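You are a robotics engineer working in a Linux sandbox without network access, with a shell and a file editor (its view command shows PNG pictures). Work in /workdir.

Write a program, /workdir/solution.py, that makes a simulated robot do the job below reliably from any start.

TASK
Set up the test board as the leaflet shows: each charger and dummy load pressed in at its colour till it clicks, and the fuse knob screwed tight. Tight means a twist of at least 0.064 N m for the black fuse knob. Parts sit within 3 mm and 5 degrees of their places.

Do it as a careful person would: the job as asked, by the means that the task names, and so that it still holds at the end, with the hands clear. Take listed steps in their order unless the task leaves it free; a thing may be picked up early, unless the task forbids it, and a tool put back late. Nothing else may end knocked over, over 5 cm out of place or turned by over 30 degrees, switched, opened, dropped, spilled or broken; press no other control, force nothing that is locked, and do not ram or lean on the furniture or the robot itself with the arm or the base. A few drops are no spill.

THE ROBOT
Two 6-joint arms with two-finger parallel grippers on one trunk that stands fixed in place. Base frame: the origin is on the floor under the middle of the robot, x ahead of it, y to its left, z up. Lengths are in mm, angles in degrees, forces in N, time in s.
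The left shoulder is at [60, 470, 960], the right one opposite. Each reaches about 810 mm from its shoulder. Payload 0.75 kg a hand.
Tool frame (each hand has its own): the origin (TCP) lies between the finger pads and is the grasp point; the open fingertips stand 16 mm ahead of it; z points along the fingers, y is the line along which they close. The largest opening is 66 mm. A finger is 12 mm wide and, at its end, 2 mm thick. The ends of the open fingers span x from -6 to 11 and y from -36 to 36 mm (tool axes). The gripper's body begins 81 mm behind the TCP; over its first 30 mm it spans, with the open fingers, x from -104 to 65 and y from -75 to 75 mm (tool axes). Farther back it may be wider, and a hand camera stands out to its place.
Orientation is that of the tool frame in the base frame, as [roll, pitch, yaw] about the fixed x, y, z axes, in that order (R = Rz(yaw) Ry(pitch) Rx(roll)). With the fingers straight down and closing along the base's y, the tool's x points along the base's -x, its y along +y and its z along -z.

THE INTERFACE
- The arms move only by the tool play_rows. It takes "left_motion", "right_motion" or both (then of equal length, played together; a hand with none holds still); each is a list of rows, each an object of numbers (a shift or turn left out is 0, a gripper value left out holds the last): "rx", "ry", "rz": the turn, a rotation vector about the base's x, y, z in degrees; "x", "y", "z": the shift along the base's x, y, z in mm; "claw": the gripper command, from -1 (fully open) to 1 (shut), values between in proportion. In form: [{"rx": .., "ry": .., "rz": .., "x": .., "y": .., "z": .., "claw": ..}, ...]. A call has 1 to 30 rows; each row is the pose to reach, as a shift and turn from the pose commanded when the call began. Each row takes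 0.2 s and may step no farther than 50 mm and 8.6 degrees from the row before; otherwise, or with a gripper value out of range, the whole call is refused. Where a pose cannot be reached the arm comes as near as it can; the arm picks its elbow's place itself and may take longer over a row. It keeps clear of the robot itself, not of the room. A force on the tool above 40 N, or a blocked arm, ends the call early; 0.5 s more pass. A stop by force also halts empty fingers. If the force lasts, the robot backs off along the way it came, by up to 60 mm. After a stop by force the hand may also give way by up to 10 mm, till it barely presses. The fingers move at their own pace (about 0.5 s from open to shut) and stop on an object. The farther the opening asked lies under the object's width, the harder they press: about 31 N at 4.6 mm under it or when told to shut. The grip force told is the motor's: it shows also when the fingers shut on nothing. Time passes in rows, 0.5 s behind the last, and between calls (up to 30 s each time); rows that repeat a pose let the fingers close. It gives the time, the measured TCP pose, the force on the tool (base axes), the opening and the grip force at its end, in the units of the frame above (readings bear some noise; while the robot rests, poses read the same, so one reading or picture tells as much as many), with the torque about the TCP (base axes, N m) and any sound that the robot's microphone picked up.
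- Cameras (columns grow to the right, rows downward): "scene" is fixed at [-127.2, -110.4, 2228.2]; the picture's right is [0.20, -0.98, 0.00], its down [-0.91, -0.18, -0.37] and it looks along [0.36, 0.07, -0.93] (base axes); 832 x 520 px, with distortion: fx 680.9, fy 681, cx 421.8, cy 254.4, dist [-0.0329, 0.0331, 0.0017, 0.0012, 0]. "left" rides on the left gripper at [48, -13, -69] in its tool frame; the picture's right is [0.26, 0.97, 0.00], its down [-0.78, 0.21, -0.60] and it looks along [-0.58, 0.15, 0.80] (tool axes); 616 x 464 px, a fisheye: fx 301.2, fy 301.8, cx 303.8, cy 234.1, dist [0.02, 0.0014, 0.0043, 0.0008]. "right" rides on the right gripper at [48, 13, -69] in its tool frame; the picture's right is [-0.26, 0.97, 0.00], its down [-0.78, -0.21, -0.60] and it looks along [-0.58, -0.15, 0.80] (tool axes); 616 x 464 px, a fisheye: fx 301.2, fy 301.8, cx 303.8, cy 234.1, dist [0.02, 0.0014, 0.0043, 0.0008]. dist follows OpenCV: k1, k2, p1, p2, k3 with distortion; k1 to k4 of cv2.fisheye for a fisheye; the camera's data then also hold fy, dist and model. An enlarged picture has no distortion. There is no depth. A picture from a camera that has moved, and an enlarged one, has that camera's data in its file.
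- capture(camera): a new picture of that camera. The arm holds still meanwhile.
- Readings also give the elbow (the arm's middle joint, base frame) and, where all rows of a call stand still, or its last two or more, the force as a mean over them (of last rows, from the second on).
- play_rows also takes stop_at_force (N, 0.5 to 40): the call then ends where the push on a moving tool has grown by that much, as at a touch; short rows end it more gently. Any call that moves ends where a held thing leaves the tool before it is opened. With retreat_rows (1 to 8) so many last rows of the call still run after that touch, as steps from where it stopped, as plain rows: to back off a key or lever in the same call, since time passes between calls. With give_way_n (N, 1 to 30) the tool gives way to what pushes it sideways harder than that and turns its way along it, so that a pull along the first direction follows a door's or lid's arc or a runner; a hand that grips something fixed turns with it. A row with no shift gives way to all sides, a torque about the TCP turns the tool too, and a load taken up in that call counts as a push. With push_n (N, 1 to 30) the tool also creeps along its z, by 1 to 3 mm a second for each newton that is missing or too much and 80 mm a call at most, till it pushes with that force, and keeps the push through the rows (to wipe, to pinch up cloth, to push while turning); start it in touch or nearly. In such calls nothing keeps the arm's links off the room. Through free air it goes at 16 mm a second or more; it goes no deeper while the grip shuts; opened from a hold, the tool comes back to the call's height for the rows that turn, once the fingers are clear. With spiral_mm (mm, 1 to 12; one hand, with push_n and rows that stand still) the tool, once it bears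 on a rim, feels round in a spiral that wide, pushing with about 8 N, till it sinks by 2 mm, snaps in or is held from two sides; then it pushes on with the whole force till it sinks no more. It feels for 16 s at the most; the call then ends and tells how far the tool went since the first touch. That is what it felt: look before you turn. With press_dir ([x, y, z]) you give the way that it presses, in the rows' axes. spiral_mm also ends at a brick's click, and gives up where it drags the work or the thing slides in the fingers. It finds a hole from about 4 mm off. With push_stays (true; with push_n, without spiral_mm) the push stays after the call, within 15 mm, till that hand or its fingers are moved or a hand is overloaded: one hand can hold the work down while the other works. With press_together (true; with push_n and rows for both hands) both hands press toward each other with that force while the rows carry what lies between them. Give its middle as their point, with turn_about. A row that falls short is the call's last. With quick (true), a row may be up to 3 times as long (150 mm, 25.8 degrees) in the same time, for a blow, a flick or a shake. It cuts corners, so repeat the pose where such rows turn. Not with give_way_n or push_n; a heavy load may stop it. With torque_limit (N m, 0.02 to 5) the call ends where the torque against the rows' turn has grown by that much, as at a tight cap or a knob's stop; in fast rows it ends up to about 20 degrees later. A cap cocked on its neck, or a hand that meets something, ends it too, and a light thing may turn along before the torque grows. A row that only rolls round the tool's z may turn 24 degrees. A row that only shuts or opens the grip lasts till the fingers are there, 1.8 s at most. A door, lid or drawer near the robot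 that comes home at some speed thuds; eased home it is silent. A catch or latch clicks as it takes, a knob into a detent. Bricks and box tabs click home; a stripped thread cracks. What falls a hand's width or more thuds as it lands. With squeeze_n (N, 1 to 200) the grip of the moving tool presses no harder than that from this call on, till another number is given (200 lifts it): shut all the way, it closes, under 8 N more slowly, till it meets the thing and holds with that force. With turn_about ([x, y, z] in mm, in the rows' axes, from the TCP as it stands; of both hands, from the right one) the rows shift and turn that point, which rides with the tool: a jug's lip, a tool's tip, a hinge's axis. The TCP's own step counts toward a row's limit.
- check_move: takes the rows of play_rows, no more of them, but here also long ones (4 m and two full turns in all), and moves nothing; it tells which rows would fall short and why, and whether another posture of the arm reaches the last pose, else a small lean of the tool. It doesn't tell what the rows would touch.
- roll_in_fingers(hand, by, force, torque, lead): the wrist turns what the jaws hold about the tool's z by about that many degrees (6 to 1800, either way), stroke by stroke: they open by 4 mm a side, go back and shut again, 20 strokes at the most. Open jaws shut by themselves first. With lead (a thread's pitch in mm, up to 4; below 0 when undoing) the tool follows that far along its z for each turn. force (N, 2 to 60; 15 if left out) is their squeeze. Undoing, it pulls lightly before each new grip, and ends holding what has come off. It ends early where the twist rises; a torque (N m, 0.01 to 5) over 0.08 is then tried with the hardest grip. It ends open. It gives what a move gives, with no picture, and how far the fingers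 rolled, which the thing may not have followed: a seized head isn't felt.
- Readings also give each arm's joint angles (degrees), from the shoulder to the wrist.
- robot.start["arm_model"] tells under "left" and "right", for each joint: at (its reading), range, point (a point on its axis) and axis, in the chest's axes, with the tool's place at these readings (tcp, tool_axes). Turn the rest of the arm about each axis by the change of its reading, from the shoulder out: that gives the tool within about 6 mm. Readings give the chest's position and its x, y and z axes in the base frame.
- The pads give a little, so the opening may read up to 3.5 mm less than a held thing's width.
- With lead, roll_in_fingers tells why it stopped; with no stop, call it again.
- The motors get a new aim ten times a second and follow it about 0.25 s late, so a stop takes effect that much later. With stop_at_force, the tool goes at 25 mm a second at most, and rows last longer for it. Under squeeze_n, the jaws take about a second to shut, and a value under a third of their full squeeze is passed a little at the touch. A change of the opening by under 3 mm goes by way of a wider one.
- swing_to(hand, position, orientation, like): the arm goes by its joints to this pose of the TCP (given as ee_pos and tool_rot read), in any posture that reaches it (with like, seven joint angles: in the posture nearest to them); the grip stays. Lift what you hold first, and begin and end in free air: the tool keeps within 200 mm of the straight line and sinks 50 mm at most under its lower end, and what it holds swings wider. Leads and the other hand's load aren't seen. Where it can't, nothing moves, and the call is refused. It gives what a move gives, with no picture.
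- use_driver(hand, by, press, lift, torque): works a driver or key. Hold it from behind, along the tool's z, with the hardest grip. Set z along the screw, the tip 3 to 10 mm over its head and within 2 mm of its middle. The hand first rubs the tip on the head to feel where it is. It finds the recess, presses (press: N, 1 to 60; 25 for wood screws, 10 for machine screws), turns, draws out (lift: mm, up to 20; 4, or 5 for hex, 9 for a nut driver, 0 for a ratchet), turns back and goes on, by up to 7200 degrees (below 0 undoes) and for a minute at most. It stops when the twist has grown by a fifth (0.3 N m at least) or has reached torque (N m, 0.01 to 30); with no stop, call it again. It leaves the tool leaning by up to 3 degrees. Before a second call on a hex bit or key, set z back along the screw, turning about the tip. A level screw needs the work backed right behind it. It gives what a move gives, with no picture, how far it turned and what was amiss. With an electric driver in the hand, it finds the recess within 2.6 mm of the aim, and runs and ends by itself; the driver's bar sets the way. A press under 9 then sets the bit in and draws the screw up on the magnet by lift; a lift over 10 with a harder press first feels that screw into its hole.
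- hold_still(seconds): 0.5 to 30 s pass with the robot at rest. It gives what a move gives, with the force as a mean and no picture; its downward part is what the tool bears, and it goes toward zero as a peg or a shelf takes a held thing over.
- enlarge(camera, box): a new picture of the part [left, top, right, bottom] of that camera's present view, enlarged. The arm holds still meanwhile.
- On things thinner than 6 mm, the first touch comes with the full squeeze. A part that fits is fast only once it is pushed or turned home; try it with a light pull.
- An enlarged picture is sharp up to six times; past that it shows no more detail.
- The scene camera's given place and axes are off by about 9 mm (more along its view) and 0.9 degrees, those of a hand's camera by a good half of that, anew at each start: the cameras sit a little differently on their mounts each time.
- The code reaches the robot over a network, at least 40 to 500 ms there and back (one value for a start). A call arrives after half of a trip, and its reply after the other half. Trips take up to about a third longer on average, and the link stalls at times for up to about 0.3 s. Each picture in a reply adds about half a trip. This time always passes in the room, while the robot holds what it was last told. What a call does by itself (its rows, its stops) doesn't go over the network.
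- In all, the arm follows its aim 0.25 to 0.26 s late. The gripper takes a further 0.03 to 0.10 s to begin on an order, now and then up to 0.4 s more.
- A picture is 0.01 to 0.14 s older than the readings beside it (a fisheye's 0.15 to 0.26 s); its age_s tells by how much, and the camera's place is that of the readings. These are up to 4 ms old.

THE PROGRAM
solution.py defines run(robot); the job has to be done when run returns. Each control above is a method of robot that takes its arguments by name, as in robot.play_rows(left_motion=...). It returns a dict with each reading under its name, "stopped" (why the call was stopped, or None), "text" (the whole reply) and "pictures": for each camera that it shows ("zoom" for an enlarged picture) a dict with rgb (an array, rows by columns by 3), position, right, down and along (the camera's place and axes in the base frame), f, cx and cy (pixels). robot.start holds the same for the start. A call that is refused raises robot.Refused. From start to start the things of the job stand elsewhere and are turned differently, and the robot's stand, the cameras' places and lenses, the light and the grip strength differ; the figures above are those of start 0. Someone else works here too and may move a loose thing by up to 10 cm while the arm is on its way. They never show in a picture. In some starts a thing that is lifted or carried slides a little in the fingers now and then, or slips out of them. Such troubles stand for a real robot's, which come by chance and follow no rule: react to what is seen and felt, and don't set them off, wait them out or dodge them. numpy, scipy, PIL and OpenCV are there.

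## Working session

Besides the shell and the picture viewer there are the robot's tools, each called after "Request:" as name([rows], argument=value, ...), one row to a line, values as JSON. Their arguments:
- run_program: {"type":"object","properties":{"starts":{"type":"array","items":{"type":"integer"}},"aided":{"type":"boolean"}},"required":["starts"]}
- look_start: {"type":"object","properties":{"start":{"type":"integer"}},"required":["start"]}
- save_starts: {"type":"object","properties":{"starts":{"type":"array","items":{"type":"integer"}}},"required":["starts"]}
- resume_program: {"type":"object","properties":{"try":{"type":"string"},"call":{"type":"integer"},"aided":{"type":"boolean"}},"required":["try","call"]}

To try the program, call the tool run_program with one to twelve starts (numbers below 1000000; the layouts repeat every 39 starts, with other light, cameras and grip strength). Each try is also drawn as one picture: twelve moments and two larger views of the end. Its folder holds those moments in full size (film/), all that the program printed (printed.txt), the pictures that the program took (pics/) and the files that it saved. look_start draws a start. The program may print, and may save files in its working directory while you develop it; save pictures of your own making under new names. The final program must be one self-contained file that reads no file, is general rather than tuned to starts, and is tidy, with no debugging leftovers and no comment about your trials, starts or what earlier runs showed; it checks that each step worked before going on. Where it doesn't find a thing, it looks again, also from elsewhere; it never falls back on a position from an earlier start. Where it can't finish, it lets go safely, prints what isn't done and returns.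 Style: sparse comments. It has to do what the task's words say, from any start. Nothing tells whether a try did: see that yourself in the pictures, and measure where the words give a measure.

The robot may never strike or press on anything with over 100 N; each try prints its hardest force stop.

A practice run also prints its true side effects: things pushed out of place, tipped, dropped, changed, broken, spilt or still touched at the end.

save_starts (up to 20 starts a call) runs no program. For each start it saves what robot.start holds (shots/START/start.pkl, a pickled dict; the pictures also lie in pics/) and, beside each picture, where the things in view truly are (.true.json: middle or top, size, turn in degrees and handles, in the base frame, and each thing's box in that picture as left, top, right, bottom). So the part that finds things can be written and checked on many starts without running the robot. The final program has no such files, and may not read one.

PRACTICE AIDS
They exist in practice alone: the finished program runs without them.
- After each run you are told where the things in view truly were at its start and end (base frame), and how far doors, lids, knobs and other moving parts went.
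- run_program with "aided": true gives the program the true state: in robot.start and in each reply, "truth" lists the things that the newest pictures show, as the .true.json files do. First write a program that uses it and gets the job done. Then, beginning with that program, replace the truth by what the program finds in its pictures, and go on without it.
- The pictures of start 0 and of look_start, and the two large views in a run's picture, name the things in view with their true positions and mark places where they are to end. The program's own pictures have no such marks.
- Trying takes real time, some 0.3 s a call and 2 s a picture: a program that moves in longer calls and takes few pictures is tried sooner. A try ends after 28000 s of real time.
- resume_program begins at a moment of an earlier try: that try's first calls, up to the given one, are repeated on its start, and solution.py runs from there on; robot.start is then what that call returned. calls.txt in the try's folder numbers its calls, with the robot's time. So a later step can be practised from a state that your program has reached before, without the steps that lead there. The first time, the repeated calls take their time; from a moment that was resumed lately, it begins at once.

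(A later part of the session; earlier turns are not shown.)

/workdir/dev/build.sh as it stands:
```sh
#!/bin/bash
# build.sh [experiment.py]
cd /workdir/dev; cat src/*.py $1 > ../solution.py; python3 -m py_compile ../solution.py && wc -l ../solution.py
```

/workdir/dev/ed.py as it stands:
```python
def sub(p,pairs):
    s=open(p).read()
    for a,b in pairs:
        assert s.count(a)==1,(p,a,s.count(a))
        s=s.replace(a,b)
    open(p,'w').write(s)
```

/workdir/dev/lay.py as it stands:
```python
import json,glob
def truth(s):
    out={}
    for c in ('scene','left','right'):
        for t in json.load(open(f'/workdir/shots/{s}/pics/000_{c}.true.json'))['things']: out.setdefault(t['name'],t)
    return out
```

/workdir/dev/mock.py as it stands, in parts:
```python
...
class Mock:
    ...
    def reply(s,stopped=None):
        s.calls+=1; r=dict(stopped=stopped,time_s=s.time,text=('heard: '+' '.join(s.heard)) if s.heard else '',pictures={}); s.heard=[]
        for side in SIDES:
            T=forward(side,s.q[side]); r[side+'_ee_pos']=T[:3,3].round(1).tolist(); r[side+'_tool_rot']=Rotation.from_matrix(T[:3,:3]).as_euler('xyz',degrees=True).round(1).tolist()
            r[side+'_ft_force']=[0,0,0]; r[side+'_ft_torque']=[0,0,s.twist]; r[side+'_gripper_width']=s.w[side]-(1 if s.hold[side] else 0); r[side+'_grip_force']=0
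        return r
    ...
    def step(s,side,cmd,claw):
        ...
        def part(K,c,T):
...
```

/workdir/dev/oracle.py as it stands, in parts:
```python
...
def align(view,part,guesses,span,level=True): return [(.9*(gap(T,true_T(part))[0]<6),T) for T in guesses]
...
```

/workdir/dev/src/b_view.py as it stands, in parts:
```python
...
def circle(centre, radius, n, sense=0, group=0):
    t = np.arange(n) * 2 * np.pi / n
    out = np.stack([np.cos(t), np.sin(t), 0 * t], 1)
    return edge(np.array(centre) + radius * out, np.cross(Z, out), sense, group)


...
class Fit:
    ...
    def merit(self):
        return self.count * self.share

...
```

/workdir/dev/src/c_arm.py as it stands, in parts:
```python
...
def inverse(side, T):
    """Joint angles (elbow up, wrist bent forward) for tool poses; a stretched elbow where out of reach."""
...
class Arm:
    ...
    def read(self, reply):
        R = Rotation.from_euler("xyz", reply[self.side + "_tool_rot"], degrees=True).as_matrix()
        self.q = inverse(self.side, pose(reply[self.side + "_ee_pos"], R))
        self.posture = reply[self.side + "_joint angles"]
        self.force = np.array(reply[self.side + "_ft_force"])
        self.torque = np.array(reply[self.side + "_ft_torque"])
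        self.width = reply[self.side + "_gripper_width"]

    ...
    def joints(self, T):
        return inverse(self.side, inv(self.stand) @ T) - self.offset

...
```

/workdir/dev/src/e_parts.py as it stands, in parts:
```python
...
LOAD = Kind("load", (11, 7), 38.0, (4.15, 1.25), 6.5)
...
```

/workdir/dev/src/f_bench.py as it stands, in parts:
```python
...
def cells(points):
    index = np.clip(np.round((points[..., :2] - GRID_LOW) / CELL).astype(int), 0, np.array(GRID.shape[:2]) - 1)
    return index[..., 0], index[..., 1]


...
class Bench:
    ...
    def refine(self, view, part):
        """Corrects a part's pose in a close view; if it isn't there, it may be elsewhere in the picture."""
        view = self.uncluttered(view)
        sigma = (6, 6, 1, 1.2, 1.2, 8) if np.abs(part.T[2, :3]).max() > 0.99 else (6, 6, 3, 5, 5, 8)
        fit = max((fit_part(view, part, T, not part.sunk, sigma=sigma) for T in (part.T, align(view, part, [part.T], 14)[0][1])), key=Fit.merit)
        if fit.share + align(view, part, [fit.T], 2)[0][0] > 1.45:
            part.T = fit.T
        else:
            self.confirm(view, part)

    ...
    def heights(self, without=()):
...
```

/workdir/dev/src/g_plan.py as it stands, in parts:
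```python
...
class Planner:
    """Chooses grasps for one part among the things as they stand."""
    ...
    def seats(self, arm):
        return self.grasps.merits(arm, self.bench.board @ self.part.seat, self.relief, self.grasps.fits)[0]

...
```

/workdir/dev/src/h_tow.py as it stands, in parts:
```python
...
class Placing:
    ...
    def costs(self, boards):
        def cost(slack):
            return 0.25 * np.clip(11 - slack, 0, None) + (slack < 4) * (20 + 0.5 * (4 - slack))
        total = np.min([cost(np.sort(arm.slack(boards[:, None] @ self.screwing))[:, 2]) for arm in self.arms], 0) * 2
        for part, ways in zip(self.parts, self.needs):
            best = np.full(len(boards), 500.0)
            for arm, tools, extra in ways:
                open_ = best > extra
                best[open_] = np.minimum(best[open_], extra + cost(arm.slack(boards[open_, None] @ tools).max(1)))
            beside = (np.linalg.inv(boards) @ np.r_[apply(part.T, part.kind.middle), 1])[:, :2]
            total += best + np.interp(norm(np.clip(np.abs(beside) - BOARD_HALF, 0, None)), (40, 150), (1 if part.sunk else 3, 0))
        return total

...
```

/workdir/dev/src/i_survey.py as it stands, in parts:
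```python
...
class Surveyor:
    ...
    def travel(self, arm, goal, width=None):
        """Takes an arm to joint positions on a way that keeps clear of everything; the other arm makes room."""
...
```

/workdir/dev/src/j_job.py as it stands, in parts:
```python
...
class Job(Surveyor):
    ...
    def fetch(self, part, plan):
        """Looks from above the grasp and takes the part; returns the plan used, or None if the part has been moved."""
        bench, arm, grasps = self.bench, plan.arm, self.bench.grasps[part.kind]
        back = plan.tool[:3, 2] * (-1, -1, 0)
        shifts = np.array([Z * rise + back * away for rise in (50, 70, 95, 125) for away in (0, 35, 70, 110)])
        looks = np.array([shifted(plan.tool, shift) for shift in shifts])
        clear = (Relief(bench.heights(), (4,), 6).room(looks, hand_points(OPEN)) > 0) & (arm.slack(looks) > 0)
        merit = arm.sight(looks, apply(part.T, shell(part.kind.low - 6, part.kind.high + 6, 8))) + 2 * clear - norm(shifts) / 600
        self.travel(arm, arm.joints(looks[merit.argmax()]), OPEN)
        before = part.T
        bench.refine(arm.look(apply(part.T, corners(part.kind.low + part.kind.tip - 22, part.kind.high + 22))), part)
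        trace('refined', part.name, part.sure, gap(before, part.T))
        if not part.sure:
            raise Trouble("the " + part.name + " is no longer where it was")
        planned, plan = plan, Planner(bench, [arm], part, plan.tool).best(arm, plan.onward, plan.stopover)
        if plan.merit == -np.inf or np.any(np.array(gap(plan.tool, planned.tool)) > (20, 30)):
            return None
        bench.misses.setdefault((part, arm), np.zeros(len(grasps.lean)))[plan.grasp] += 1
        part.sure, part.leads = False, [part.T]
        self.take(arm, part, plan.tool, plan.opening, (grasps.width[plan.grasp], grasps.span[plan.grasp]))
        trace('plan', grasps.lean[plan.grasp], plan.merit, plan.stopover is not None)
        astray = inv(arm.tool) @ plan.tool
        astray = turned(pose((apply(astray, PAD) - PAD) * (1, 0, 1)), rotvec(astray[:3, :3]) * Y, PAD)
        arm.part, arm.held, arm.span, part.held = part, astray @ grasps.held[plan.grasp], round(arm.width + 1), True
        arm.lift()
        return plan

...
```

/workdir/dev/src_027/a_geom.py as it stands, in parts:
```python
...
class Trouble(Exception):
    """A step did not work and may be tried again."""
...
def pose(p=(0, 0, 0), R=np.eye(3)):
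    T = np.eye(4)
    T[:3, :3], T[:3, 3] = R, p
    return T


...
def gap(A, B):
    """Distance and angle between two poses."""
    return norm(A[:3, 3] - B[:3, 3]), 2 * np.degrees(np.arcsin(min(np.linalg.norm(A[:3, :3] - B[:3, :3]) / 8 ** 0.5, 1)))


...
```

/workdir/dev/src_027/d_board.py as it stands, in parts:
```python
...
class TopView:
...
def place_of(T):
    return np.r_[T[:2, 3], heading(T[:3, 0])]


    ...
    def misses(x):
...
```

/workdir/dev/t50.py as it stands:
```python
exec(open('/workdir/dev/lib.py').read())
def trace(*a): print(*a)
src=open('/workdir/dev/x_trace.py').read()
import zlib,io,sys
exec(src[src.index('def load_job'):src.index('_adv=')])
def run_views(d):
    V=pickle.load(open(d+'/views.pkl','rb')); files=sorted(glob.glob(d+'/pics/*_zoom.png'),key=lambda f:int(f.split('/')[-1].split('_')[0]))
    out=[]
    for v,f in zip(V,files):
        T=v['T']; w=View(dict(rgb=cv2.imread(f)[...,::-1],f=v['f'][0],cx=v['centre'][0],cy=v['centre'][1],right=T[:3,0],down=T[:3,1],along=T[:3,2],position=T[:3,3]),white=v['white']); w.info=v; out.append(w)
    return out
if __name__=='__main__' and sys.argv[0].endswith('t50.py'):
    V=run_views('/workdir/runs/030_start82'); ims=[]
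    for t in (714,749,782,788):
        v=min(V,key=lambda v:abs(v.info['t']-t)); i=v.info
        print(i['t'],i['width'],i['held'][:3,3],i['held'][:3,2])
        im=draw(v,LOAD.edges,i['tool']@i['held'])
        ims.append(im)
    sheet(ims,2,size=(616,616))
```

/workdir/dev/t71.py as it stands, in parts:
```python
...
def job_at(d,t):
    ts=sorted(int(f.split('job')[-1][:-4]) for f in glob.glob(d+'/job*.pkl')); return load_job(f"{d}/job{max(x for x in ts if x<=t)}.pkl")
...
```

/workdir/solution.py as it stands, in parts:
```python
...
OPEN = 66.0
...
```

View /workdir/v/a.png

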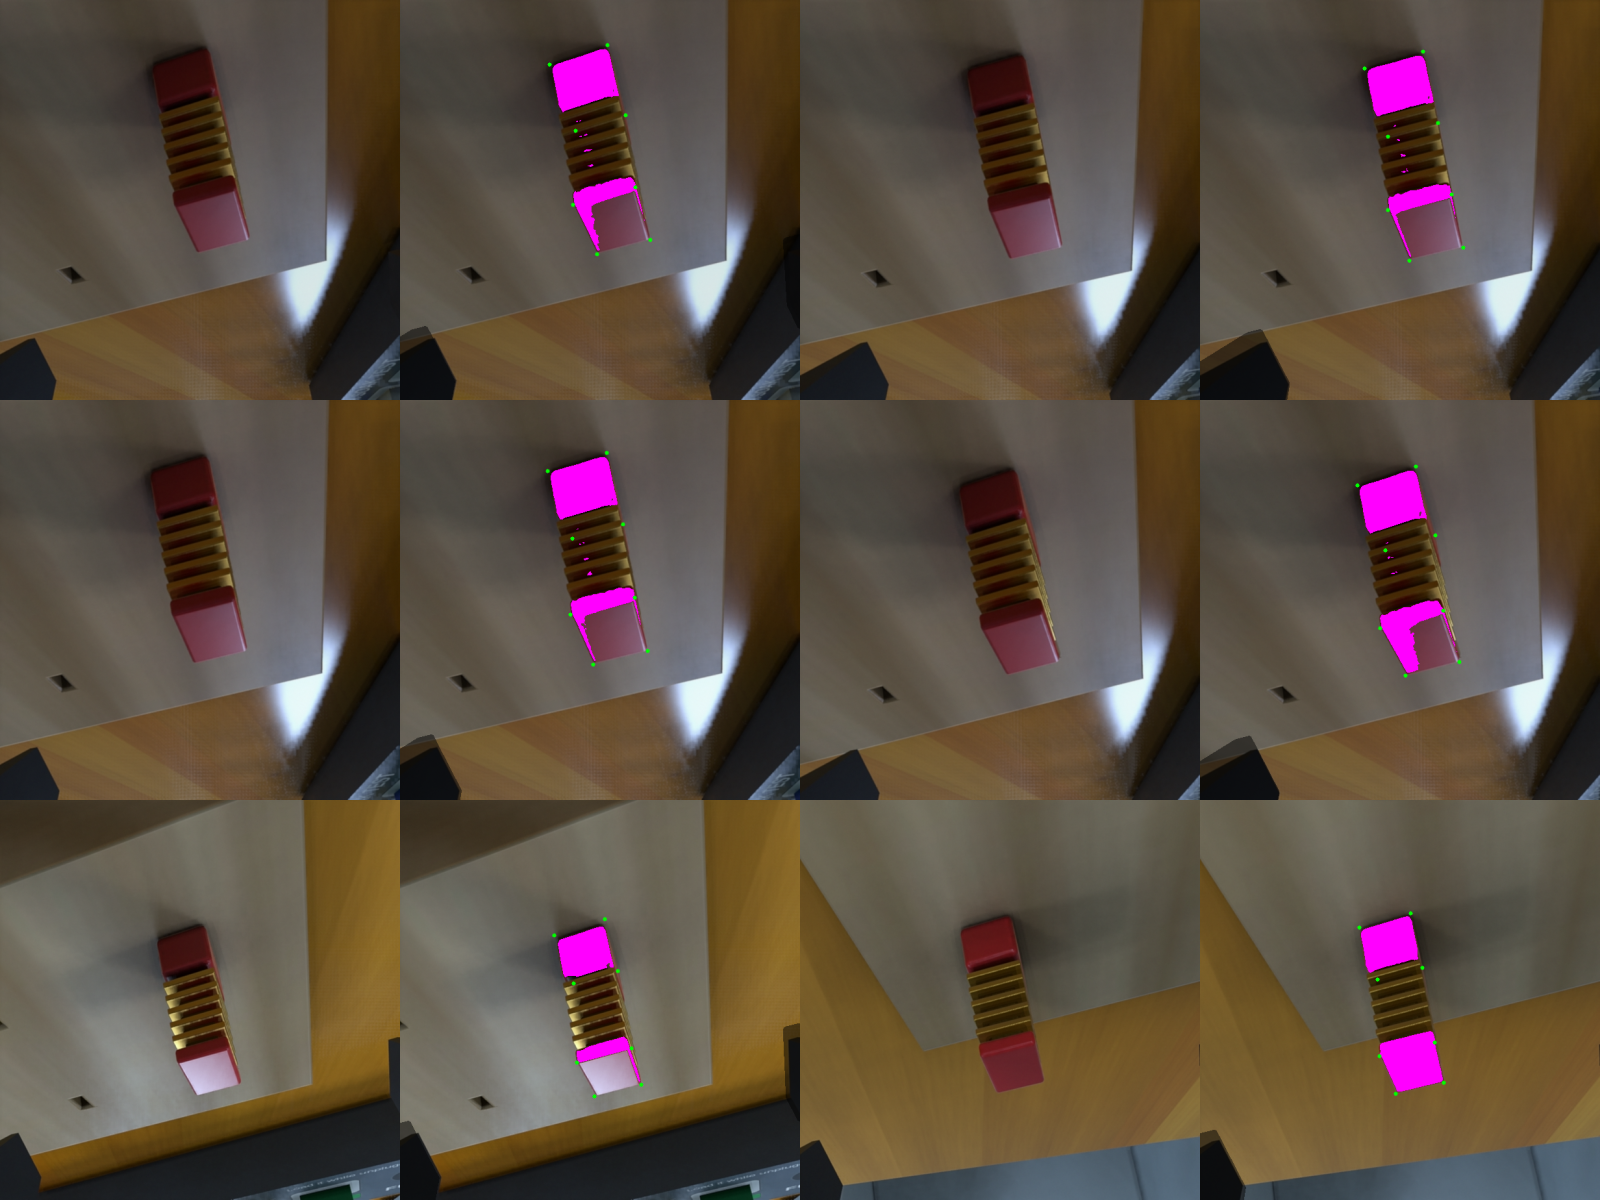

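```bash
cd /workdir/dev; PYTHONPATH=. python3 - <<'E'
from ed import sub
sub('src/f_bench.py',[
("""        if fit.share + align(view, part, [fit.T], 2)[0][0] > 1.45:
            part.T = fit.T
""","""        tint = align(view, part, [fit.T], 2)[0][0]
        if fit.share + tint > 1.45 or (fit.share > 0.78 and tint > 0.15 and gap(fit.T, part.T)[0] < 6):
            part.T = fit.T
""")])
sub('src/j_job.py',[
("""        self.travel(arm, arm.joints(looks[merit.argmax()]), OPEN)
        before = part.T
""","""        misses = bench.misses.setdefault((part, arm), np.zeros(len(grasps.lean)))
        misses[plan.grasp] += 1
        self.travel(arm, arm.joints(looks[np.argmax(merit + self.random.normal(0, 0.06 * part.failures, len(looks)))]), OPEN)
        before = part.T
"""),
("""            raise Trouble("the " + part.name + " is no longer where it was")
""","""            raise Trouble("the " + part.name + " is no longer where it was")
        misses[plan.grasp] -= 1
"""),
("""        bench.misses.setdefault((part, arm), np.zeros(len(grasps.lean)))[plan.grasp] += 1
""","""        misses[plan.grasp] += 1
""")])
E
grep -n "joint angles\|def swing_to\|def check_move\|def play_rows" mock.py oracle.py; sed -n 1,200p mock.py | head -220; cat m_all.sh m_run.py
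```

```text
mock.py:56:    def swing_to(s,hand,position,orientation,like=None):
mock.py:116:    def play_rows(s,left_motion=None,right_motion=None,**o):
exec(open('/workdir/dev/lay.py').read())
PAINT=dict(bench=(150,98,22),block=(150,125,100),grey=(60,75,95),white=(170,190,212),red=(170,30,36),green=(20,130,55),blue=(20,60,200),yellow=(170,155,22),black=(24,28,33),metal=(190,200,210),fin=(120,90,30),wall=(100,115,135))
def layout(s):
    t=truth(s); out={}
    for k in range(s,1000,39):
        if k!=s and glob.glob(f'/workdir/shots/{k}'): t={**truth(k),**t}
    if 'blue dummy load' not in t: t['blue dummy load']=dict(t['green dummy load'],centre=list(np.array(t['green dummy load']['centre'])+np.array(t['red dummy load']['centre'])-t['yellow dummy load']['centre']))
    b=t['test board']; out['board']=board_pose((*b['centre'][:2],b['yaw']))
    yaw=t['green dummy load']['yaw']; g,y=np.array(t['green dummy load']['centre']),np.array(t['yellow dummy load']['centre'])
    out['blocks']=[flat_pose(*((g+y)/2)[:2],776,yaw)]
    cb=t['charger block']; out['blocks'].append(flat_pose(*cb['centre'][:2],776,cb['yaw']))
    sh=np.array(t['charger block']['centre'][:2])
    out['roll']=flat_pose(*t['packing tape roll']['centre'][:2],798,0) if 'packing tape roll' in t else None
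    out['parts']={}
    for n,o in t.items():
        K=CHARGER if n.endswith(' charger') else LOAD if 'dummy' in n else KNOB if 'knob' in n else None
        if K is None: continue
        R=rot(Z*o['yaw']); c=np.array(o['centre'],float)
        if o['tilt']:
            R=R@(rot(Y*o['tilt']) if abs(c[2]-768)<1.5 and K is CHARGER else rot(X*o['tilt']*(1 if o['tilt']!=90 or (s+len(n))%2 else -1)))
        out['parts'][n.split()[0]+' '+K.name]=[K,n.split()[0],pose(c-R@(Z*(K.height-K.stem)/2),R)]
    return out
def ground_of(s,W):
    import os; f=f'/workdir/dev/cache_g{s}.npy'
    if os.path.exists(f): return np.load(f)
    st=pickle.load(open(f'/workdir/shots/{s}/start.pkl','rb')); v=View(st['pictures']['scene']); B=W['board']
    fit=fit_board(v,B,True,sigma=(40,40,10,.7,.7,10))
    if fit.share>.6 and gap(fit.T,B)[0]<45: v.T=B@inv(fit.T)@v.T
    m=v.material('bench').astype(np.uint8)
    for P in [apply(B,BOARD_BOX)]+[apply(T,BLOCK_BOX) for T in W['blocks']]+[apply(T,K.hull) for K,c,T in W['parts'].values()]: m|=cv2.dilate(v.mask(P),disc(4))
    g=sample(m,v.project(GRID))>0; x,y=GRID[...,0],GRID[...,1]
    g=cv2.morphologyEx(g.astype(np.uint8),cv2.MORPH_CLOSE,disc(3))>0
    left=W['blocks'][1][1,3]; ys=GRID[0,:,1][g[(x[:,0]>260)&(x[:,0]<700)].mean(0)>.25]; lo=max(ys.min(),-660); hi=min(max(ys.max(),600),lo+1200)
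    front=250 if W['blocks'][1][0,3]>590 else 200
    back=np.array([GRID[np.nonzero(g[:,j])[0].max(),0,0] if g[:,j].any() else 0 for j in range(g.shape[1])]); back=np.maximum(ndimage.median_filter(back,15),610)
    g=(x>front)&(x<back)&(y>lo)&(y<hi); np.save(f,g); return g
class Refused(Exception): pass
class Mock:
    Refused=Refused
    def __init__(s,lay,seed=0,events=()):
        s.rng=np.random.default_rng(seed+lay); s.W=layout(lay); s.ground=ground_of(lay,s.W); s.lay=lay
        st=pickle.load(open(f'/workdir/shots/{lay}/start.pkl','rb')); s.start=st; s.q={}; s.cmd={}; s.w={}; s.off={}; s.cam={}; s.hold={}; s.time=0; s.calls=0; s.pics=0; s.snapped=set(); s.turn=0; s.hits=[]; s.events=dict(events); s.squeeze=200; s.carried=0
        for side in SIDES:
            R=Rotation.from_euler('xyz',st[side+'_tool_rot'],degrees=True).as_matrix(); T=pose(st[side+'_ee_pos'],R)
            s.q[side]=inverse(side,T); s.cmd[side]=s.q[side].copy(); s.w[side]=66.; s.hold[side]=None
            s.off[side]=s.rng.normal(size=6)*(1.5,.2,.2,2,2,2); s.cam[side]=(inv(T)@View(st['pictures'][side]).T,pose(s.rng.normal(size=3)*3,rot(s.rng.normal(size=3)*.2)))
        s.heard=[]; s.twist=0
        back=~s.ground&(GRID[...,0]>600)&(GRID[...,1]<600); d=ndimage.distance_transform_edt(back)*CELL; s.tops=back*(750+np.where(GRID[...,1]<0,np.minimum(1.7*d,250),np.maximum(90*(d>4),np.minimum(1.2*d,200))))
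    def tool(s,side): return forward(side,s.q[side]+s.off[side])
    def reply(s,stopped=None):
        s.calls+=1; r=dict(stopped=stopped,time_s=s.time,text=('heard: '+' '.join(s.heard)) if s.heard else '',pictures={}); s.heard=[]
        for side in SIDES:
            T=forward(side,s.q[side]); r[side+'_ee_pos']=T[:3,3].round(1).tolist(); r[side+'_tool_rot']=Rotation.from_matrix(T[:3,:3]).as_euler('xyz',degrees=True).round(1).tolist()
            r[side+'_ft_force']=[0,0,0]; r[side+'_ft_torque']=[0,0,s.twist]; r[side+'_gripper_width']=s.w[side]-(1 if s.hold[side] else 0); r[side+'_grip_force']=0
        return r
    def swing_to(s,hand,position,orientation,like=None):
        s.cmd[hand]=s.q[hand].copy(); return s.reply()
    def hold_still(s,seconds): return s.reply()
    def seat(s,name):
        K,c,T=s.W['parts'][name]; B=s.W['board']
        return B@pose(FUSE if K is KNOB else SOCKETS[c]+Z*44*(K is LOAD))
    def check(s,side):
        s.tool_now=s.tool(side)
        if s.tool_now[2,3]>1010: return
        pts=apply(s.tool_now,np.vstack([(FINGER_POINTS+Y*s.w[side]/2)*(1,k,1) for k in(1,-1)]+[BODY_POINTS*(.94,.94,1)])); h=s.hold[side]
        if h: K,c,T=s.W['parts'][h[0]]; pts=np.vstack([pts,apply(T,shell(K.low+1.5,K.high-1.5,9))])
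        if pts[:,2].min()<750: s.hits.append('table')
        if (pts[:,2]<s.tops[cells(pts)]).any(): s.hits.append('clutter')
        things=[(n,T,K.low*(.75 if K is KNOB else 1),K.high*((.75,.75,1) if K is KNOB else 1)) for n,(K,c,T) in s.W['parts'].items() if not h or n!=h[0]]+[('block',T,*BLOCK_BOX[[0,-1]]) for T in s.W['blocks']]
        if s.w[side]>3 or h: things.append(('board',s.W['board'],*BOARD_BOX[[0,-1]]))
        for n,T,lo,hi in things:
            if norm(T[:3,3]-s.tool_now[:3,3])>(300 if n in('block','board') else 170): continue
            p=apply(inv(T),pts)
            if np.all((p>lo+.7)&(p<hi-.7),1).any(): s.hits.append(n)
    def drop(s,side,scatter=0):
        name=s.hold[side][0]; s.hold[side]=None; K,c,T=s.W['parts'][name]
        if scatter:
            for _ in range(500):
                p=T[:2,3]+s.rng.normal(size=2)*(scatter+_); t=Bench(); t.board,t.blocks,t.roll=s.W['board'],s.W['blocks'],s.W['roll']
                for P in t.parts: P.T=s.W['parts'][P.name][2] if P.name!=name else None
                t.bare=s.ground
                if Relief(t.heights(),(44,)).room(pose((*p,755)),np.zeros((1,3))): break
            R=rot(Z*s.rng.uniform(0,360))@rot(X*90); s.W['parts'][name][2]=pose(np.r_[p,750+K.half[1]]-R@K.middle,R)
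        elif gap(T,s.seat(name))[0]>8: s.W['parts'][name][2]=shifted(T,Z*(750-apply(T,K.hull)[:,2].min()))
    def step(s,side,cmd,claw):
        old=s.q[side]; s.cmd[side]=cmd; out=norm((chain(side,cmd)[1]-shoulder(side))[:2])/400-1
        aim=cmd+np.array([0,.68*out+.5,.3,0,0,0]); f=FRICTION*(1,1+.6*out,1,1,1,1); q=np.clip(old,aim-f,aim+f); q=q+(q!=old)*s.rng.normal(size=6)*.03
        s.q[side]=q; h=s.hold[side]
        if h:
            K,c,T0=s.W['parts'][h[0]]; T=s.tool(side)@h[1]; S=s.seat(h[0]); e=inv(S)@T; inside=K.stem-(inv(S)@T0)[2,3]>2 and norm((inv(S)@T0)[:2,3])<3
            if K is KNOB and inside and abs(q[5]-old[5])>2:
                s.turn+=q[5]-old[5]; s.twist=.15 if s.turn>735 else .01; s.turn=min(s.turn,736); s.W['parts'][h[0]][2]=shifted(S,Z*4*(1-s.turn/736)); h[1]=inv(s.tool(side))@s.W['parts'][h[0]][2]
            else:
                if (norm(e[:2,3])<20 or inside) and e[2,3]<K.stem:
                    p0,p1=apply(inv(S)@T0,K.tip),apply(e,K.tip); ok=inside or norm((p0+(p1-p0)*np.clip(p0[2]/max(p0[2]-p1[2],1e-6),0,1))[:2])<(2 if K is KNOB else 1.4); floor=(4*(1-s.turn/736) if K is KNOB else 0) if ok else K.stem
                    if ok and e[2,3]<-6 and K is not KNOB and h[0] not in s.snapped: s.snapped.add(h[0]); s.heard.append('snap')
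                    if ok: yaw=heading(e[:3,0]); T=S@flat_pose(0,0,max(e[2,3],floor),yaw if K is KNOB else 180*round(yaw/180))
                    else: T=shifted(T,Z*(floor-e[2,3]))
                    s.q[side]=inverse(side,T@inv(h[1]))-s.off[side]
                s.W['parts'][h[0]][2]=T; up=T[2,3]>830 and e[2,3]>K.stem+5; s.carried+=up
                if up and s.events.get(s.carried)=='slip': s.drop(side,40); return 'the held thing has left the hand'
                if up and s.events.get(s.carried)=='slide': h[1]=turned(shifted(h[1],Z*3),Y*6,PAD)
        if claw is not None:
            w=(1-claw)/2*66
            if h and w>s.w[side]+1: s.drop(side)
            elif h: w=s.w[side]
            elif w<s.w[side]:
                for n,(K,c,T) in s.W['parts'].items():
                    H=inv(s.tool(side))@T; p=apply(inv(H),PAD); k=np.abs(H[1,:3]).argmax()
                    if np.all((p>K.low-1)&(p<K.high+1)) and w<(K.high-K.low)[k]:
                        w=(K.high-K.low)[k]; y=unit(H[1,:3]*(1,1,0)) @ H[:3,:3].T if K is KNOB else H[:3,k]*np.sign(H[1,k]); H=turned(H,turn_onto(y,Y),PAD); H[1,3]-=apply(H,K.middle)[1]; s.hold[side]=[n,H]
            s.w[side]=w
        n=len(s.hits); s.check(side)
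        if len(s.hits)>n:
            import inspect; trace('HIT',s.hits[n:],side,s.tool_now[:3,3],[f.function for f in inspect.stack()[3:9]])
    def play_rows(s,left_motion=None,right_motion=None,**o):
        M={k:m for k,m in (('left',left_motion),('right',right_motion)) if m}; T0={k:forward(k,s.cmd[k]) for k in M}; s.twist=0
        for i in range(len(left_motion or right_motion)):
            s.time+=.2
            for k,m in M.items():
                r=m[i]; T=pose(T0[k][:3,3]+(r['x'],r['y'],r['z']),rot([r['rx'],r['ry'],r['rz']])@T0[k][:3,:3]); d,a=gap(T,forward(k,s.cmd[k]))
                if d>50 or a>(24 if d<.01 else 8.6) or len(m)>30: raise Refused('row too long')
                stop=s.step(k,inverse(k,T),r.get('claw'))
                if stop: return s.reply(stop)
        s.time+=.8; return s.reply()
    def enlarge(s,camera,box):
        s.pics+=1; lens=s.start['pictures'][camera]; l,t,r,b=box; k=min(616/(r-l),464/(b-t)); size=np.array([616,616]); l,r=(l+r)/2-max(r-l,b-t)/2,(l+r)/2+max(r-l,b-t)/2
        d=(np.array([l+r,t+b])/2-(lens['cx'],lens['cy']))/lens['f']; R=rot(np.degrees(np.r_[-d[1],d[0],0]))
        told=s.cam[camera][0]@pose(R=R); f=size[0]/2/np.tan((r-l)/2/lens['f'])
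        def pic(T,rgb,m=1): return dict(rgb=rgb,f=f*m,cx=size[0]*m/2-.5,cy=size[1]*m/2-.5,position=T[:3,3],right=T[:3,0],down=T[:3,1],along=T[:3,2])
        v=View(pic(s.tool(camera)@s.cam[camera][1]@told,np.zeros((size[1]*2,size[0]*2,3),np.uint8),2)); im=s.render(v,camera)
        im=cv2.resize(im,tuple(size),interpolation=cv2.INTER_AREA); im=np.clip(cv2.GaussianBlur(im,(0,0),.6)+s.rng.normal(size=im.shape)*1.5,0,255).astype(np.uint8)
        out=s.reply(); out['pictures']['zoom']=pic(forward(camera,s.q[camera])@told,im); s.last=im; return out
    def render(s,v,side):
        u=np.stack(np.meshgrid(np.arange(0,v.size[0],2),np.arange(0,v.size[1],2)),-1); rays=np.dstack([(u-v.centre)/v.f,np.ones(u.shape[:2])])@v.T[:3,:3].T
        p=v.eye+rays*((750-v.eye[2])/np.minimum(rays[...,2:],-1e-3)); im=np.where(s.ground[cells(p)][...,None],PAINT['bench'],PAINT['wall']).astype(np.uint8); im=cv2.resize(im,tuple(v.size))
        def poly(P,c,k=1):
            P=P[(P-v.eye)@v.T[:3,2]>3]
            if len(P)>2: cv2.fillConvexPoly(im,np.round(v.outline(P)*8).astype(np.int32),tuple(float(a*k) for a in PAINT[c]),shift=3)
        def box(T,lo,hi,c):
            C=corners(lo,hi); e=apply(inv(T),v.eye)
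            for k in range(3):
                for b,sg in ((lo,-1),(hi,1)):
                    if (e[k]-b[k])*sg>0: poly(apply(T,C[C[:,k]==b[k]]),c,.72+.28*T[2,k]*sg+.08*T[0,k]*sg)
        def rod(T,foot,r,l,c):
            A=[apply(T,circle(np.array(foot)+Z*z,r,28)[:,:3]) for z in(0,l)]; poly(np.vstack(A),c,.7); e=apply(inv(T),v.eye)[2]-foot[2]
            if e>l or e<0: poly(A[int(e>l)],c)
        flat=lambda T,c,h,col:poly(apply(T,corners(c-(*h,0),c+(*h,0))),col); dot=lambda T,c,r,col:poly(apply(T,circle(c,r,20)[:,:3]),col)
        def board(B):
            box(B,*BOARD_BOX[[0,-1]],'grey'); dot(B,FUSE,15.8,'black')
            for c,k in SOCKETS.items(): flat(B,k-.11*Y,(24.26,20.3),'white'); flat(B,k-36.13*Y,(24.49,7.5),c); dot(B,k-9.5*X,3.15,'black'); dot(B,k+9.5*X,3.15,'black')
        def part(K,c,T):
            e=apply(inv(T),v.eye); z=T[2,3]; sunk=T[2,2]>.95 and apply(T,K.tip)[2]<775 and z>772 or T[2,2]>.95 and gap(T,s.seat(c+' '+K.name))[0]<5
            def stem():
                if sunk: return
                if K is CHARGER: [rod(T,X*x+K.tip,2,19,'metal') for x in(-9.5,9.5)]
                elif K is LOAD: box(T,*K.stem_box[[0,-1]],'metal')
                else: rod(T,K.tip,2.5,11,'metal'); rod(T,-8*Z,5,8,'fin')
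            if e[2]>0: stem()
            if K is KNOB: rod(T,Z*0,13,18,c)
            elif K is CHARGER:
                box(T,K.low,K.high,c)
                if e[2]>44: flat(T,Z*44,(6.6,3.3),'grey')
            else:
                L=[(0,12,c),(34,38,c)]+[(z-.7,z+.7,'fin') for z in range(15,32,4)]; box(T,np.array([-9,-5,12.]),np.array([9,5,34.]),'black')
                for a,b,col in sorted(L,key=lambda l:-abs(l[0]-e[2])): box(T,np.r_[-K.half,a],np.r_[K.half,b],col)
            if e[2]<=0: stem()
        items=[(0,lambda T=T:box(T,*BLOCK_BOX[[0,-1]],'block'),apply(T,BLOCK_BOX),T,BLOCK_BOX) for T in s.W['blocks']]+[(0,lambda:board(s.W['board']),None,s.W['board'],BOARD_BOX)]
        if s.W['roll'] is not None: R=s.W['roll']; items.append((0,lambda:(rod(R,-48*Z,60,48,'yellow'),dot(R,Z*0,38,'wall'),dot(R,-Z*20,25,'bench')),None,R,corners((-45,-45,-48),(45,45,0))))
        ps=sorted(s.W['parts'].values(),key=lambda p:-norm(apply(p[2],p[0].middle)-v.eye)); under=lambda p:any(behind_box(apply(inv(T),v.eye),apply(inv(T)@p[2],p[0].body*(.9,.9,.8)+Z*3),*b[[0,-1]]).any() for _,_,_,T,b in items)
        for p in ps:
            if under(p): part(*p)
        for it in items: it[1]()
        for p in ps:
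            if not under(p): part(*p)
        for k in(1,-1): poly(apply(s.tool(side),(FINGER_POINTS+Y*s.w[side]/2)*(1,k,1)),'black',1.3)
        return im
def true_job(r):
    job=Job(r); b=job.bench; W=r.W; b.board,b.blocks,b.roll=W['board'],W['blocks'],W['roll']; b.bare=r.ground.copy(); b.seen[:]=True
    for P in b.parts: P.T=W['parts'][P.name][2]; P.sunk=abs(P.T[2,3]-776)<1.5 and P.T[2,2]>.99; P.sure=True
    for sd in b.solids(): b.bare|=cv2.dilate(footprint(sd).astype(np.uint8),disc(2))>0
    return job
#!/bin/bash
# m_all.sh ARGS : two mock processes
cd /workdir/dev; export OMP_NUM_THREADS=1 OPENBLAS_NUM_THREADS=1
echo "$@" | tr ' ' '\n' | xargs -P 2 -n 1 python3 m_run.py 2>&1 | sed "s/, 'The board is set up.': 1//; s/{'The board is set up.': 1}//" > /tmp/mk/all.txt; sort -n /tmp/mk/all.txt | cut -c1-330
exec(open('lib.py').read()); exec(open('mock.py').read())
import sys,traceback,os,io,contextlib
ORACLE='-r' not in sys.argv
if ORACLE: exec(open('oracle.py').read())
os.makedirs('/tmp/mk',exist_ok=True); os.chdir('/tmp/mk')
def haul(self,arm,handle,route):
    r=arm.robot; hold=inv(self.bench.board)@arm.tool; r.time+=len(route)*1.2; r.hold[arm.side]=None; n=len(r.hits)
    for p in route[1:]:
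        self.bench.set_board(towed(self.bench.board,handle,p)); old=r.W['board']; new=towed(old,handle,apply(old,handle)+p-last if p is not None and 'last' in dir() else apply(old,handle)+p-route[0]); last=p
        new=turned(new,Z*r.rng.normal()*.25,apply(new,handle)); r.W['board']=new
        for P in self.bench.mounted(): r.W['parts'][P.name][2]=new@inv(old)@r.W['parts'][P.name][2]
        arm.follow([arm.joints(self.bench.board@hold)],learn=False); r.time-=1.2
    r.quiet=0; arm.settle(self.bench.board@hold); r.hits[n:]=[h for h in r.hits[n:] if 'charger' not in h]; r.w[arm.side]=44
Job.haul=haul; Job.reseat=lambda s,a,b:None
src=open('/workdir/dev/x_trace.py').read(); R0,C0,A0,L0,K0=Arm.read,Job.recover,Job.advance,Arm.look,Arm.call
for a in [a for a in sys.argv[1:] if a[0]!='-']:
    s,*ev=a.split(':'); s=int(s); Arm.read,Job.recover,Job.advance,Arm.look,Arm.call=R0,C0,A0,L0,K0; os.makedirs(f'/tmp/mk/{s}',exist_ok=True); os.chdir(f'/tmp/mk/{s}'); os.system('rm -f *.pkl'); exec(src)
    r=Mock(s,events={int(e[1:]):dict(d='slip',s='slide')[e[0]] for e in ev}); t=time.time(); buf=io.StringIO()
    if ORACLE:
        MOCK[0]=r
        for k in SIDES: r.off[k]*=0; r.cam[k]=(r.cam[k][0],np.eye(4))
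    try:
        with contextlib.redirect_stdout(buf): run(r)
    except Exception: traceback.print_exc(limit=-3)
    tr=open('trace.txt').read(); msgs=[l.replace('Trying again: ','').replace('the ','') for l in buf.getvalue().splitlines()]
    print(a,'OK ' if len(r.snapped)==10 and r.turn>735 else 'BAD',f"cpu {time.time()-t:.0f} t {r.time:.0f} pics {r.pics} tows {tr.count('found')} grips {tr.count('gripped')}",{h:r.hits.count(h) for h in set(r.hits)} or '',{m:msgs.count(m) for m in msgs} or '',flush=True)
```

```bash
cd /workdir/dev; PYTHONPATH=. python3 - <<'E'
from ed import sub
sub('mock.py',[("r[side+'_grip_force']=0","r[side+'_grip_force']=0; r[side+'_joint angles']=[0]*7"),
("s.cmd[hand]=s.q[hand].copy(); return s.reply()","s.step(hand,inverse(hand,pose(position,Rotation.from_euler('xyz',orientation,degrees=True).as_matrix())),None); return s.reply()")])
E
nproc; time ./m_all.sh 2 3 4 8 26 29 34 38 25:d200:s100 11
```

```text
2
2 OK  cpu 34 t 651 pics 45 tows 1 grips 13 {'block': 1} 
3 OK  cpu 43 t 685 pics 53 tows 1 grips 15  
4 OK  cpu 41 t 828 pics 58 tows 3 grips 18  
8 OK  cpu 52 t 897 pics 56 tows 3 grips 17 {'black knob': 1} {'there is no way to mount red load': 1, 'black knob could not be lined up': 2}
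11 OK  cpu 41 t 663 pics 49 tows 1 grips 14  
25:d200:s100 BAD cpu 78 t 650 pics 49 tows 0 grips 13  {'white charger did not find its hole': 1, 'arm was stopped: held thing has left hand': 1, 'there is no way to mount white load': 7, 'Not done: white load is not mounted': 1}
26 OK  cpu 52 t 775 pics 54 tows 3 grips 17  
29 OK  cpu 59 t 718 pics 50 tows 3 grips 16 {'clutter': 13} {'there is no way to mount blue charger': 2}
34 OK  cpu 44 t 648 pics 48 tows 1 grips 14  {'there is no way to mount blue charger': 2}
38 OK  cpu 46 t 808 pics 57 tows 1 grips 15  {'black knob did not go home': 3, 'black knob did not find its hole': 1}
real	4m14.297s
user	8m0.175s
sys	0m7.418s
```

```bash
cd /workdir/dev; grep -n -B12 -A12 "left the hand" /tmp/mk/25/trace.txt | cut -c1-200 | head -80; grep -n "white load" /tmp/mk/25/trace.txt | cut -c1-200;  grep -A40 "gripped black" /tmp/mk/38/trace.txt | cut -c1-200 | head -60; grep -A30 "gripped black" /tmp/mk/8/trace.txt | cut -c1-200 | head -70
```

```text
110-405 held blue load 0.95 285 [-0.01 0.1 0.06] [-0.12 0.12 0.06]
111-405 seat 0.95 104 [-0.09 0.17 0.11] [ 0.17 0.02 179.97]
112-407 hover 0.46 [-0.83 -0.28 5.51] [47.58 41.24 63.75 -8.47 52.32 20.34]
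113-409 in [ 0.08 0.04 -5.4 ]
114-410 down 6.50 [ 0.08 0.04 -6.6 ]
115-412 SOUND ['heard: snap']
116-412 pressed 9 True
117-412 home True [ 0.08 0.04 -6.6 ]
118-417 --- advance wall 28 cpu 29
119-422 refined white load True (0.79 0.42)
120-429 gripped white load right 0.21 13.00 (14 14) [ 2.75 33.7 98.06 47.97 40.21 -95. ]
121-429 plan 34 9.89 False
122:434 STOP the held thing has left the hand
123-434 SHORT []
124:434 TROUBLE the arm was stopped: the held thing has left the hand
125-435 --- advance wall 53 cpu 52
126-449 refined red load True (1.10 0.45)
127-456 gripped red load right 0.34 13.00 (14 14) [ -2.79 18.61 138.22 92.4 42.16 -147.82]
128-456 plan 48 6.56 False
129-470 held red load 0.95 285 [ 0.29 -0.18 0.14] [-0.12 0.15 0.08]
130-479 --- advance wall 55 cpu 55
131-507 refined red load True (1.35 0.64)
132-514 gripped red load right 0.35 13.00 (14 14) [ 70.3 61.07 56.17 -33.37 26.05 -133.51]
133-514 plan 48 6.36 False
134-527 held red load 0.95 285 [ 0.46 0.09 -0.22] [ 0.06 -0.54 -0.21]
135-527 seat 0.96 44 [ 0.02 0.17 -0.05] [ 0. -0.04 -0.07]
136-530 hover 0.68 [-0.52 -0.43 5.02] [ 46.08 56.93 42. -18.32 36.55 25.73]
119:422 refined white load True (0.79 0.42)
120:429 gripped white load right 0.21 13.00 (14 14) [ 2.75 33.7 98.06 47.97 40.21 -95. ]
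143:540 TROUBLE there is no way to mount the white load
146:540 TROUBLE there is no way to mount the white load
149:540 TROUBLE there is no way to mount the white load
152:540 TROUBLE there is no way to mount the white load
155:540 TROUBLE there is no way to mount the white load
158:540 TROUBLE there is no way to mount the white load
161:540 TROUBLE there is no way to mount the white load
525 gripped black knob right 0.32 25.00 (26 33) [ 22.62 64.3 45.74 -24.08 40.56 -137.92]
525 plan 125 12.30 True
542 held black knob 0.95 285 [0.06 0.12 0.56] [147.34 0.07 103.25]
551 --- advance wall 39 cpu 38
564 refined black knob True (0.91 0.29)
571 gripped black knob left 0.34 25.00 (26 26) [-55.99 53.3 67.77 2.17 23.46 -3.2 ]
571 plan 55 5.04 False
583 held black knob 0.95 285 [-0.29 0.07 -0.39] [-146.52 0.26 104.37]
583 seat 0.95 285 [ 0.05 -0.2 0.05] [ 0.01 -0.01 0.04]
585 hover 0.96 [ 1.85 -0.75 5.4 ] [-34.45 22.7 129.32 -85.86 51.24 -34.83]
586 in [-0.04 -0.1 -4.38]
588 down 8 [-0.04 -0.1 -7.98]
602 hover 2.21 [ 2.97 -1.11 -6.39] [-34.48 24.91 129.93 -89.74 50.94 -29.82]
604 in [ 2.95 -1.11 -6.39]
606 down 15.00 [ 2.96 -1.21 -6.39]
607 pressed 4 False
607 home False [ 2.95 -1.21 -6.39]
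607 TROUBLE the black knob did not go home
613 --- advance wall 41 cpu 41
615 held black knob 0.95 285 [-34.01 -1.41 25.09] [ 145.84 0.61 -104.09]
615 seat 0.95 285 [ 0.08 -0.21 0.13] [ 0. 0.02 -0. ]
617 held black knob 0.95 285 [-0.15 -0.05 0.17] [ 0.21 0.08 -0.08]
617 seat 0.95 285 [ 0.07 -0.18 0.2 ] [ 0.01 0.02 -0. ]
620 hover 0.29 [-2.15 0.88 4.4 ] [-34.5 15.03 129.05 -79.37 52.05 -46.15]
622 in [ 4.5 -1.89 -6.6 ]
623 down 8 [ 4.5 -1.89 -6.6 ]
624 hover 0.44 [-2.08 0.71 -7.27] [-34.49 16.96 129.56 -81.55 51.56 -42.79]
626 in [-2.08 0.71 -7.37]
628 down 15.00 [-2.08 0.71 -7.37]
629 pressed 4 False
629 home False [-2.16 0.68 -7.37]
629 TROUBLE the black knob did not go home
635 --- advance wall 42 cpu 42
637 held black knob 0.95 285 [-6.65 1.94 4.13] [-0.39 0.03 0.04]
637 seat 0.95 285 [ 0.06 -0.24 -0.07] [-0.02 -0.02 0.02]
640 hover 0.13 [-2.18 0.95 4.67] [-34.64 13.68 128.9 -78.74 51.89 -47.5 ]
642 in [-0.02 0.18 -5.4 ]
643 down 8 [-0.02 0.18 -8.2 ]
657 hover 3.82 [ 0.08 0.58 -7.06] [-34.32 16.02 128.8 -79.65 52.43 -45.53]
659 in [ 0.1 0.58 -7.26]
660 down 15.00 [ 0.12 0.57 -7.26]
662 pressed 4 False
662 home False [ 0.11 0.66 -7.26]
662 TROUBLE the black knob did not go home
668 --- advance wall 43 cpu 42
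673 held black knob 0.95 285 [-6.44 -0.07 4.08] [ 0.24 -0.13 0.71]
--
707 gripped black knob left 0.09 25.00 (26 26) [-28.23 32.2 118.89 58.07 51.83 37.62]
707 plan 48 8.30 False
715 held black knob 0.95 285 [ 0.11 0.02 -0.36] [0.07 0.07 0.42]
715 seat 0.95 285 [ 0.12 -0.14 0.23] [0. 0.02 0.03]
717 hover 0.76 [-3.49 -0.86 5.73] [-37. 18.39 127.85 -77.06 45.77 132.95]
718 in [ 0.82 -2.19 -0.32]
720 down 8 [-0.56 -1.94 -0.33]
720 TROUBLE the black knob did not find its hole
726 --- advance wall 45 cpu 44
728 held black knob 0.95 285 [-0.1 -0.23 -0.12] [ 0.11 0.08 -0.36]
728 seat 0.95 285 [ 0.25 -0.25 0.09] [-0. -0.01 0.01]
730 hover 0.90 [-1.87 0.92 5.22] [-41.2 14.39 135.75 -97.43 35.45 138.36]
732 in [ 4.47 -2.7 -5.1 ]
736 gripped black knob right 0.27 25.00 (26 26) [ 30.69 52.35 61.77 10.62 43.11 -24.12]
736 plan 24 10.53 False
742 held black knob 0.95 285 [ 0.38 0.11 -0.29] [-24.66 0.12 -54.12]
742 seat 0.95 285 [0.18 0.06 0.16] [-0.02 -0.02 0.03]
744 hover 0.87 [0.47 1.43 5.69] [ 67.83 25.14 102.39 -25.99 35.51 56.71]
746 in [-0.31 0.15 -4.21]
747 down 8 [-0.31 0.15 -7.91]
761 hover 8.68 [ 2.86 5.19 -6.29] [ 67.73 26.6 103.12 -28.39 32.31 59.25]
761 TROUBLE the black knob could not be lined up
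767 --- advance wall 48 cpu 48
769 held black knob 0.95 285 [ 8.21 -2.77 5.85] [38.69 0.34 81.34]
769 seat 0.95 285 [-0.13 0.13 -0.12] [-0.01 0. -0.02]
771 hover 0.38 [-1.8 0.63 5.34] [ 67.77 24.55 101.86 -26.18 35.29 56.88]
773 in [ 0.06 0.18 -4.66]
774 down 8 [ 0.06 0.18 -8.06]
788 hover 5.81 [ 0.08 0.12 -2.96] [ 67.71 25.17 102.76 -27.02 33.81 57.45]
788 TROUBLE the black knob could not be lined up
794 --- advance wall 49 cpu 49
796 held black knob 0.95 285 [ 0.16 -0.12 -0.02] [-0.33 -0. 0.1 ]
796 seat 0.95 285 [ 0.06 0.14 -0.11] [-0.01 0.01 0.01]
804 hover 0.89 [-2.01 0.21 5.19] [ 67.95 24.73 101.57 -26.5 35.74 57.37]
806 in [ 0.15 -0.16 -6.02]
807 down 8 [ 0.14 -0.17 -8.72]
821 hover 2.80 [ 0.17 -0.12 -6.92] [ 67.75 25.67 102.82 -27.55 33.44 58.34]
823 in [ 0.14 -0.17 -14.92]
824 down 15.00 [ 0.13 -0.18 -13.22]
826 pressed 4 False
826 home False [ 0.13 -0.19 -14.52]
828 HIT ['black knob'] right [291.47 -30.29 835.37] ['_c', 'play', '_p', 'follow', 'go', 'lift']
835 knob 0.95 144 [0.09 0.22 6.84] 84 right
845 stroke 84 25.00 0.01 0.29 [-0.34 0.24 0.4 ]
```

```bash
cd /workdir/dev; ls /tmp/mk/25/ | tr '\n' ' '; cat > t86.py <<'E'
exec(open('/workdir/dev/t71.py').read().split("if sys.argv[0]")[0])
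np.set_printoptions(precision=1,suppress=True,linewidth=200)
job=job_at('/tmp/mk/25',540); b=job.bench; part=b.parts[6]
print(part.T,part.sure,part.sunk,place_of(b.board),[T[:3,3] for T in b.blocks])
P=Planner(b,job.arms,part)
for arm in job.arms: print(arm.side,np.isfinite(P.picks[arm][0]).sum(),np.isfinite(P.seats(arm)).sum(), set(b.grasps[LOAD].lean[np.isfinite(P.picks[arm][0])]), set(b.grasps[LOAD].lean[np.isfinite(P.seats(arm))]))
h=b.heights(); im=np.clip((h-750)*2,0,255).astype(np.uint8); im=cv2.cvtColor(im,cv2.COLOR_GRAY2BGR); i,j=cells(part.T[:3,3]); cv2.circle(im,(int(j),int(i)),20,(0,0,255),1); cv2.imwrite('/workdir/v/a.png',im[::-1,::-1])
E
python3 t86.py
```

```text
job131.pkl job166.pkl job198.pkl job234.pkl job251.pkl job283.pkl job321.pkl job361.pkl job389.pkl job417.pkl job435.pkl job479.pkl job540.pkl job77.pkl plays.pkl trace.txt views.pkl [[  -0.4    0.    -0.9  594. ]
 [  -0.9   -0.     0.4 -110.2]
 [   0.     1.     0.   756.8]
 [   0.     0.     0.     1. ]] True False [ 459.  -42. -149.] [array([ 478.5, -347. ,  776. ]), array([494., 324., 776.])]
left 0 25 set() {np.int64(34), np.int64(41), np.int64(48), np.int64(55), np.int64(24)}
right 1 16 {np.int64(70)} {np.int64(24), np.int64(41), np.int64(34), np.int64(48)}
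```

View /workdir/v/a.png

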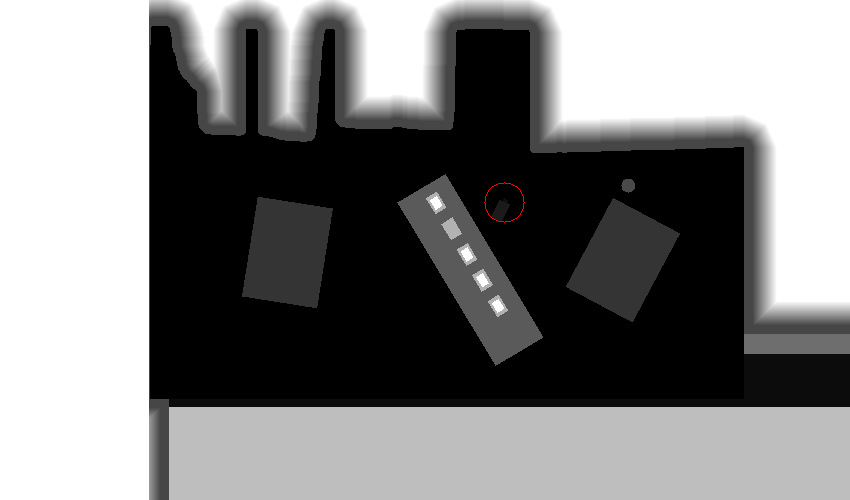

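```bash
cd /workdir/dev; PYTHONPATH=. python3 - <<'E'
from ed import sub
sub('src/h_tow.py',[
("""(40, 150), (1 if part.sunk else 3, 0))""","""(40, 150), (1 if part.sunk else 3 + 8 * part.failures, 0))""")])
E
./m_all.sh 25:d200:s100 9:d150; ./build.sh x_trace.py
```

```text
9:d150 OK  cpu 48 t 672 pics 51 tows 0 grips 14  {'arm was stopped: held thing has left hand': 1}
25:d200:s100 OK  cpu 71 t 820 pics 54 tows 2 grips 16  {'white charger did not find its hole': 1, 'arm was stopped: held thing has left hand': 1, 'there is no way to mount white load': 1, 'black knob could not be lined up': 1}
2163 ../solution.py
```

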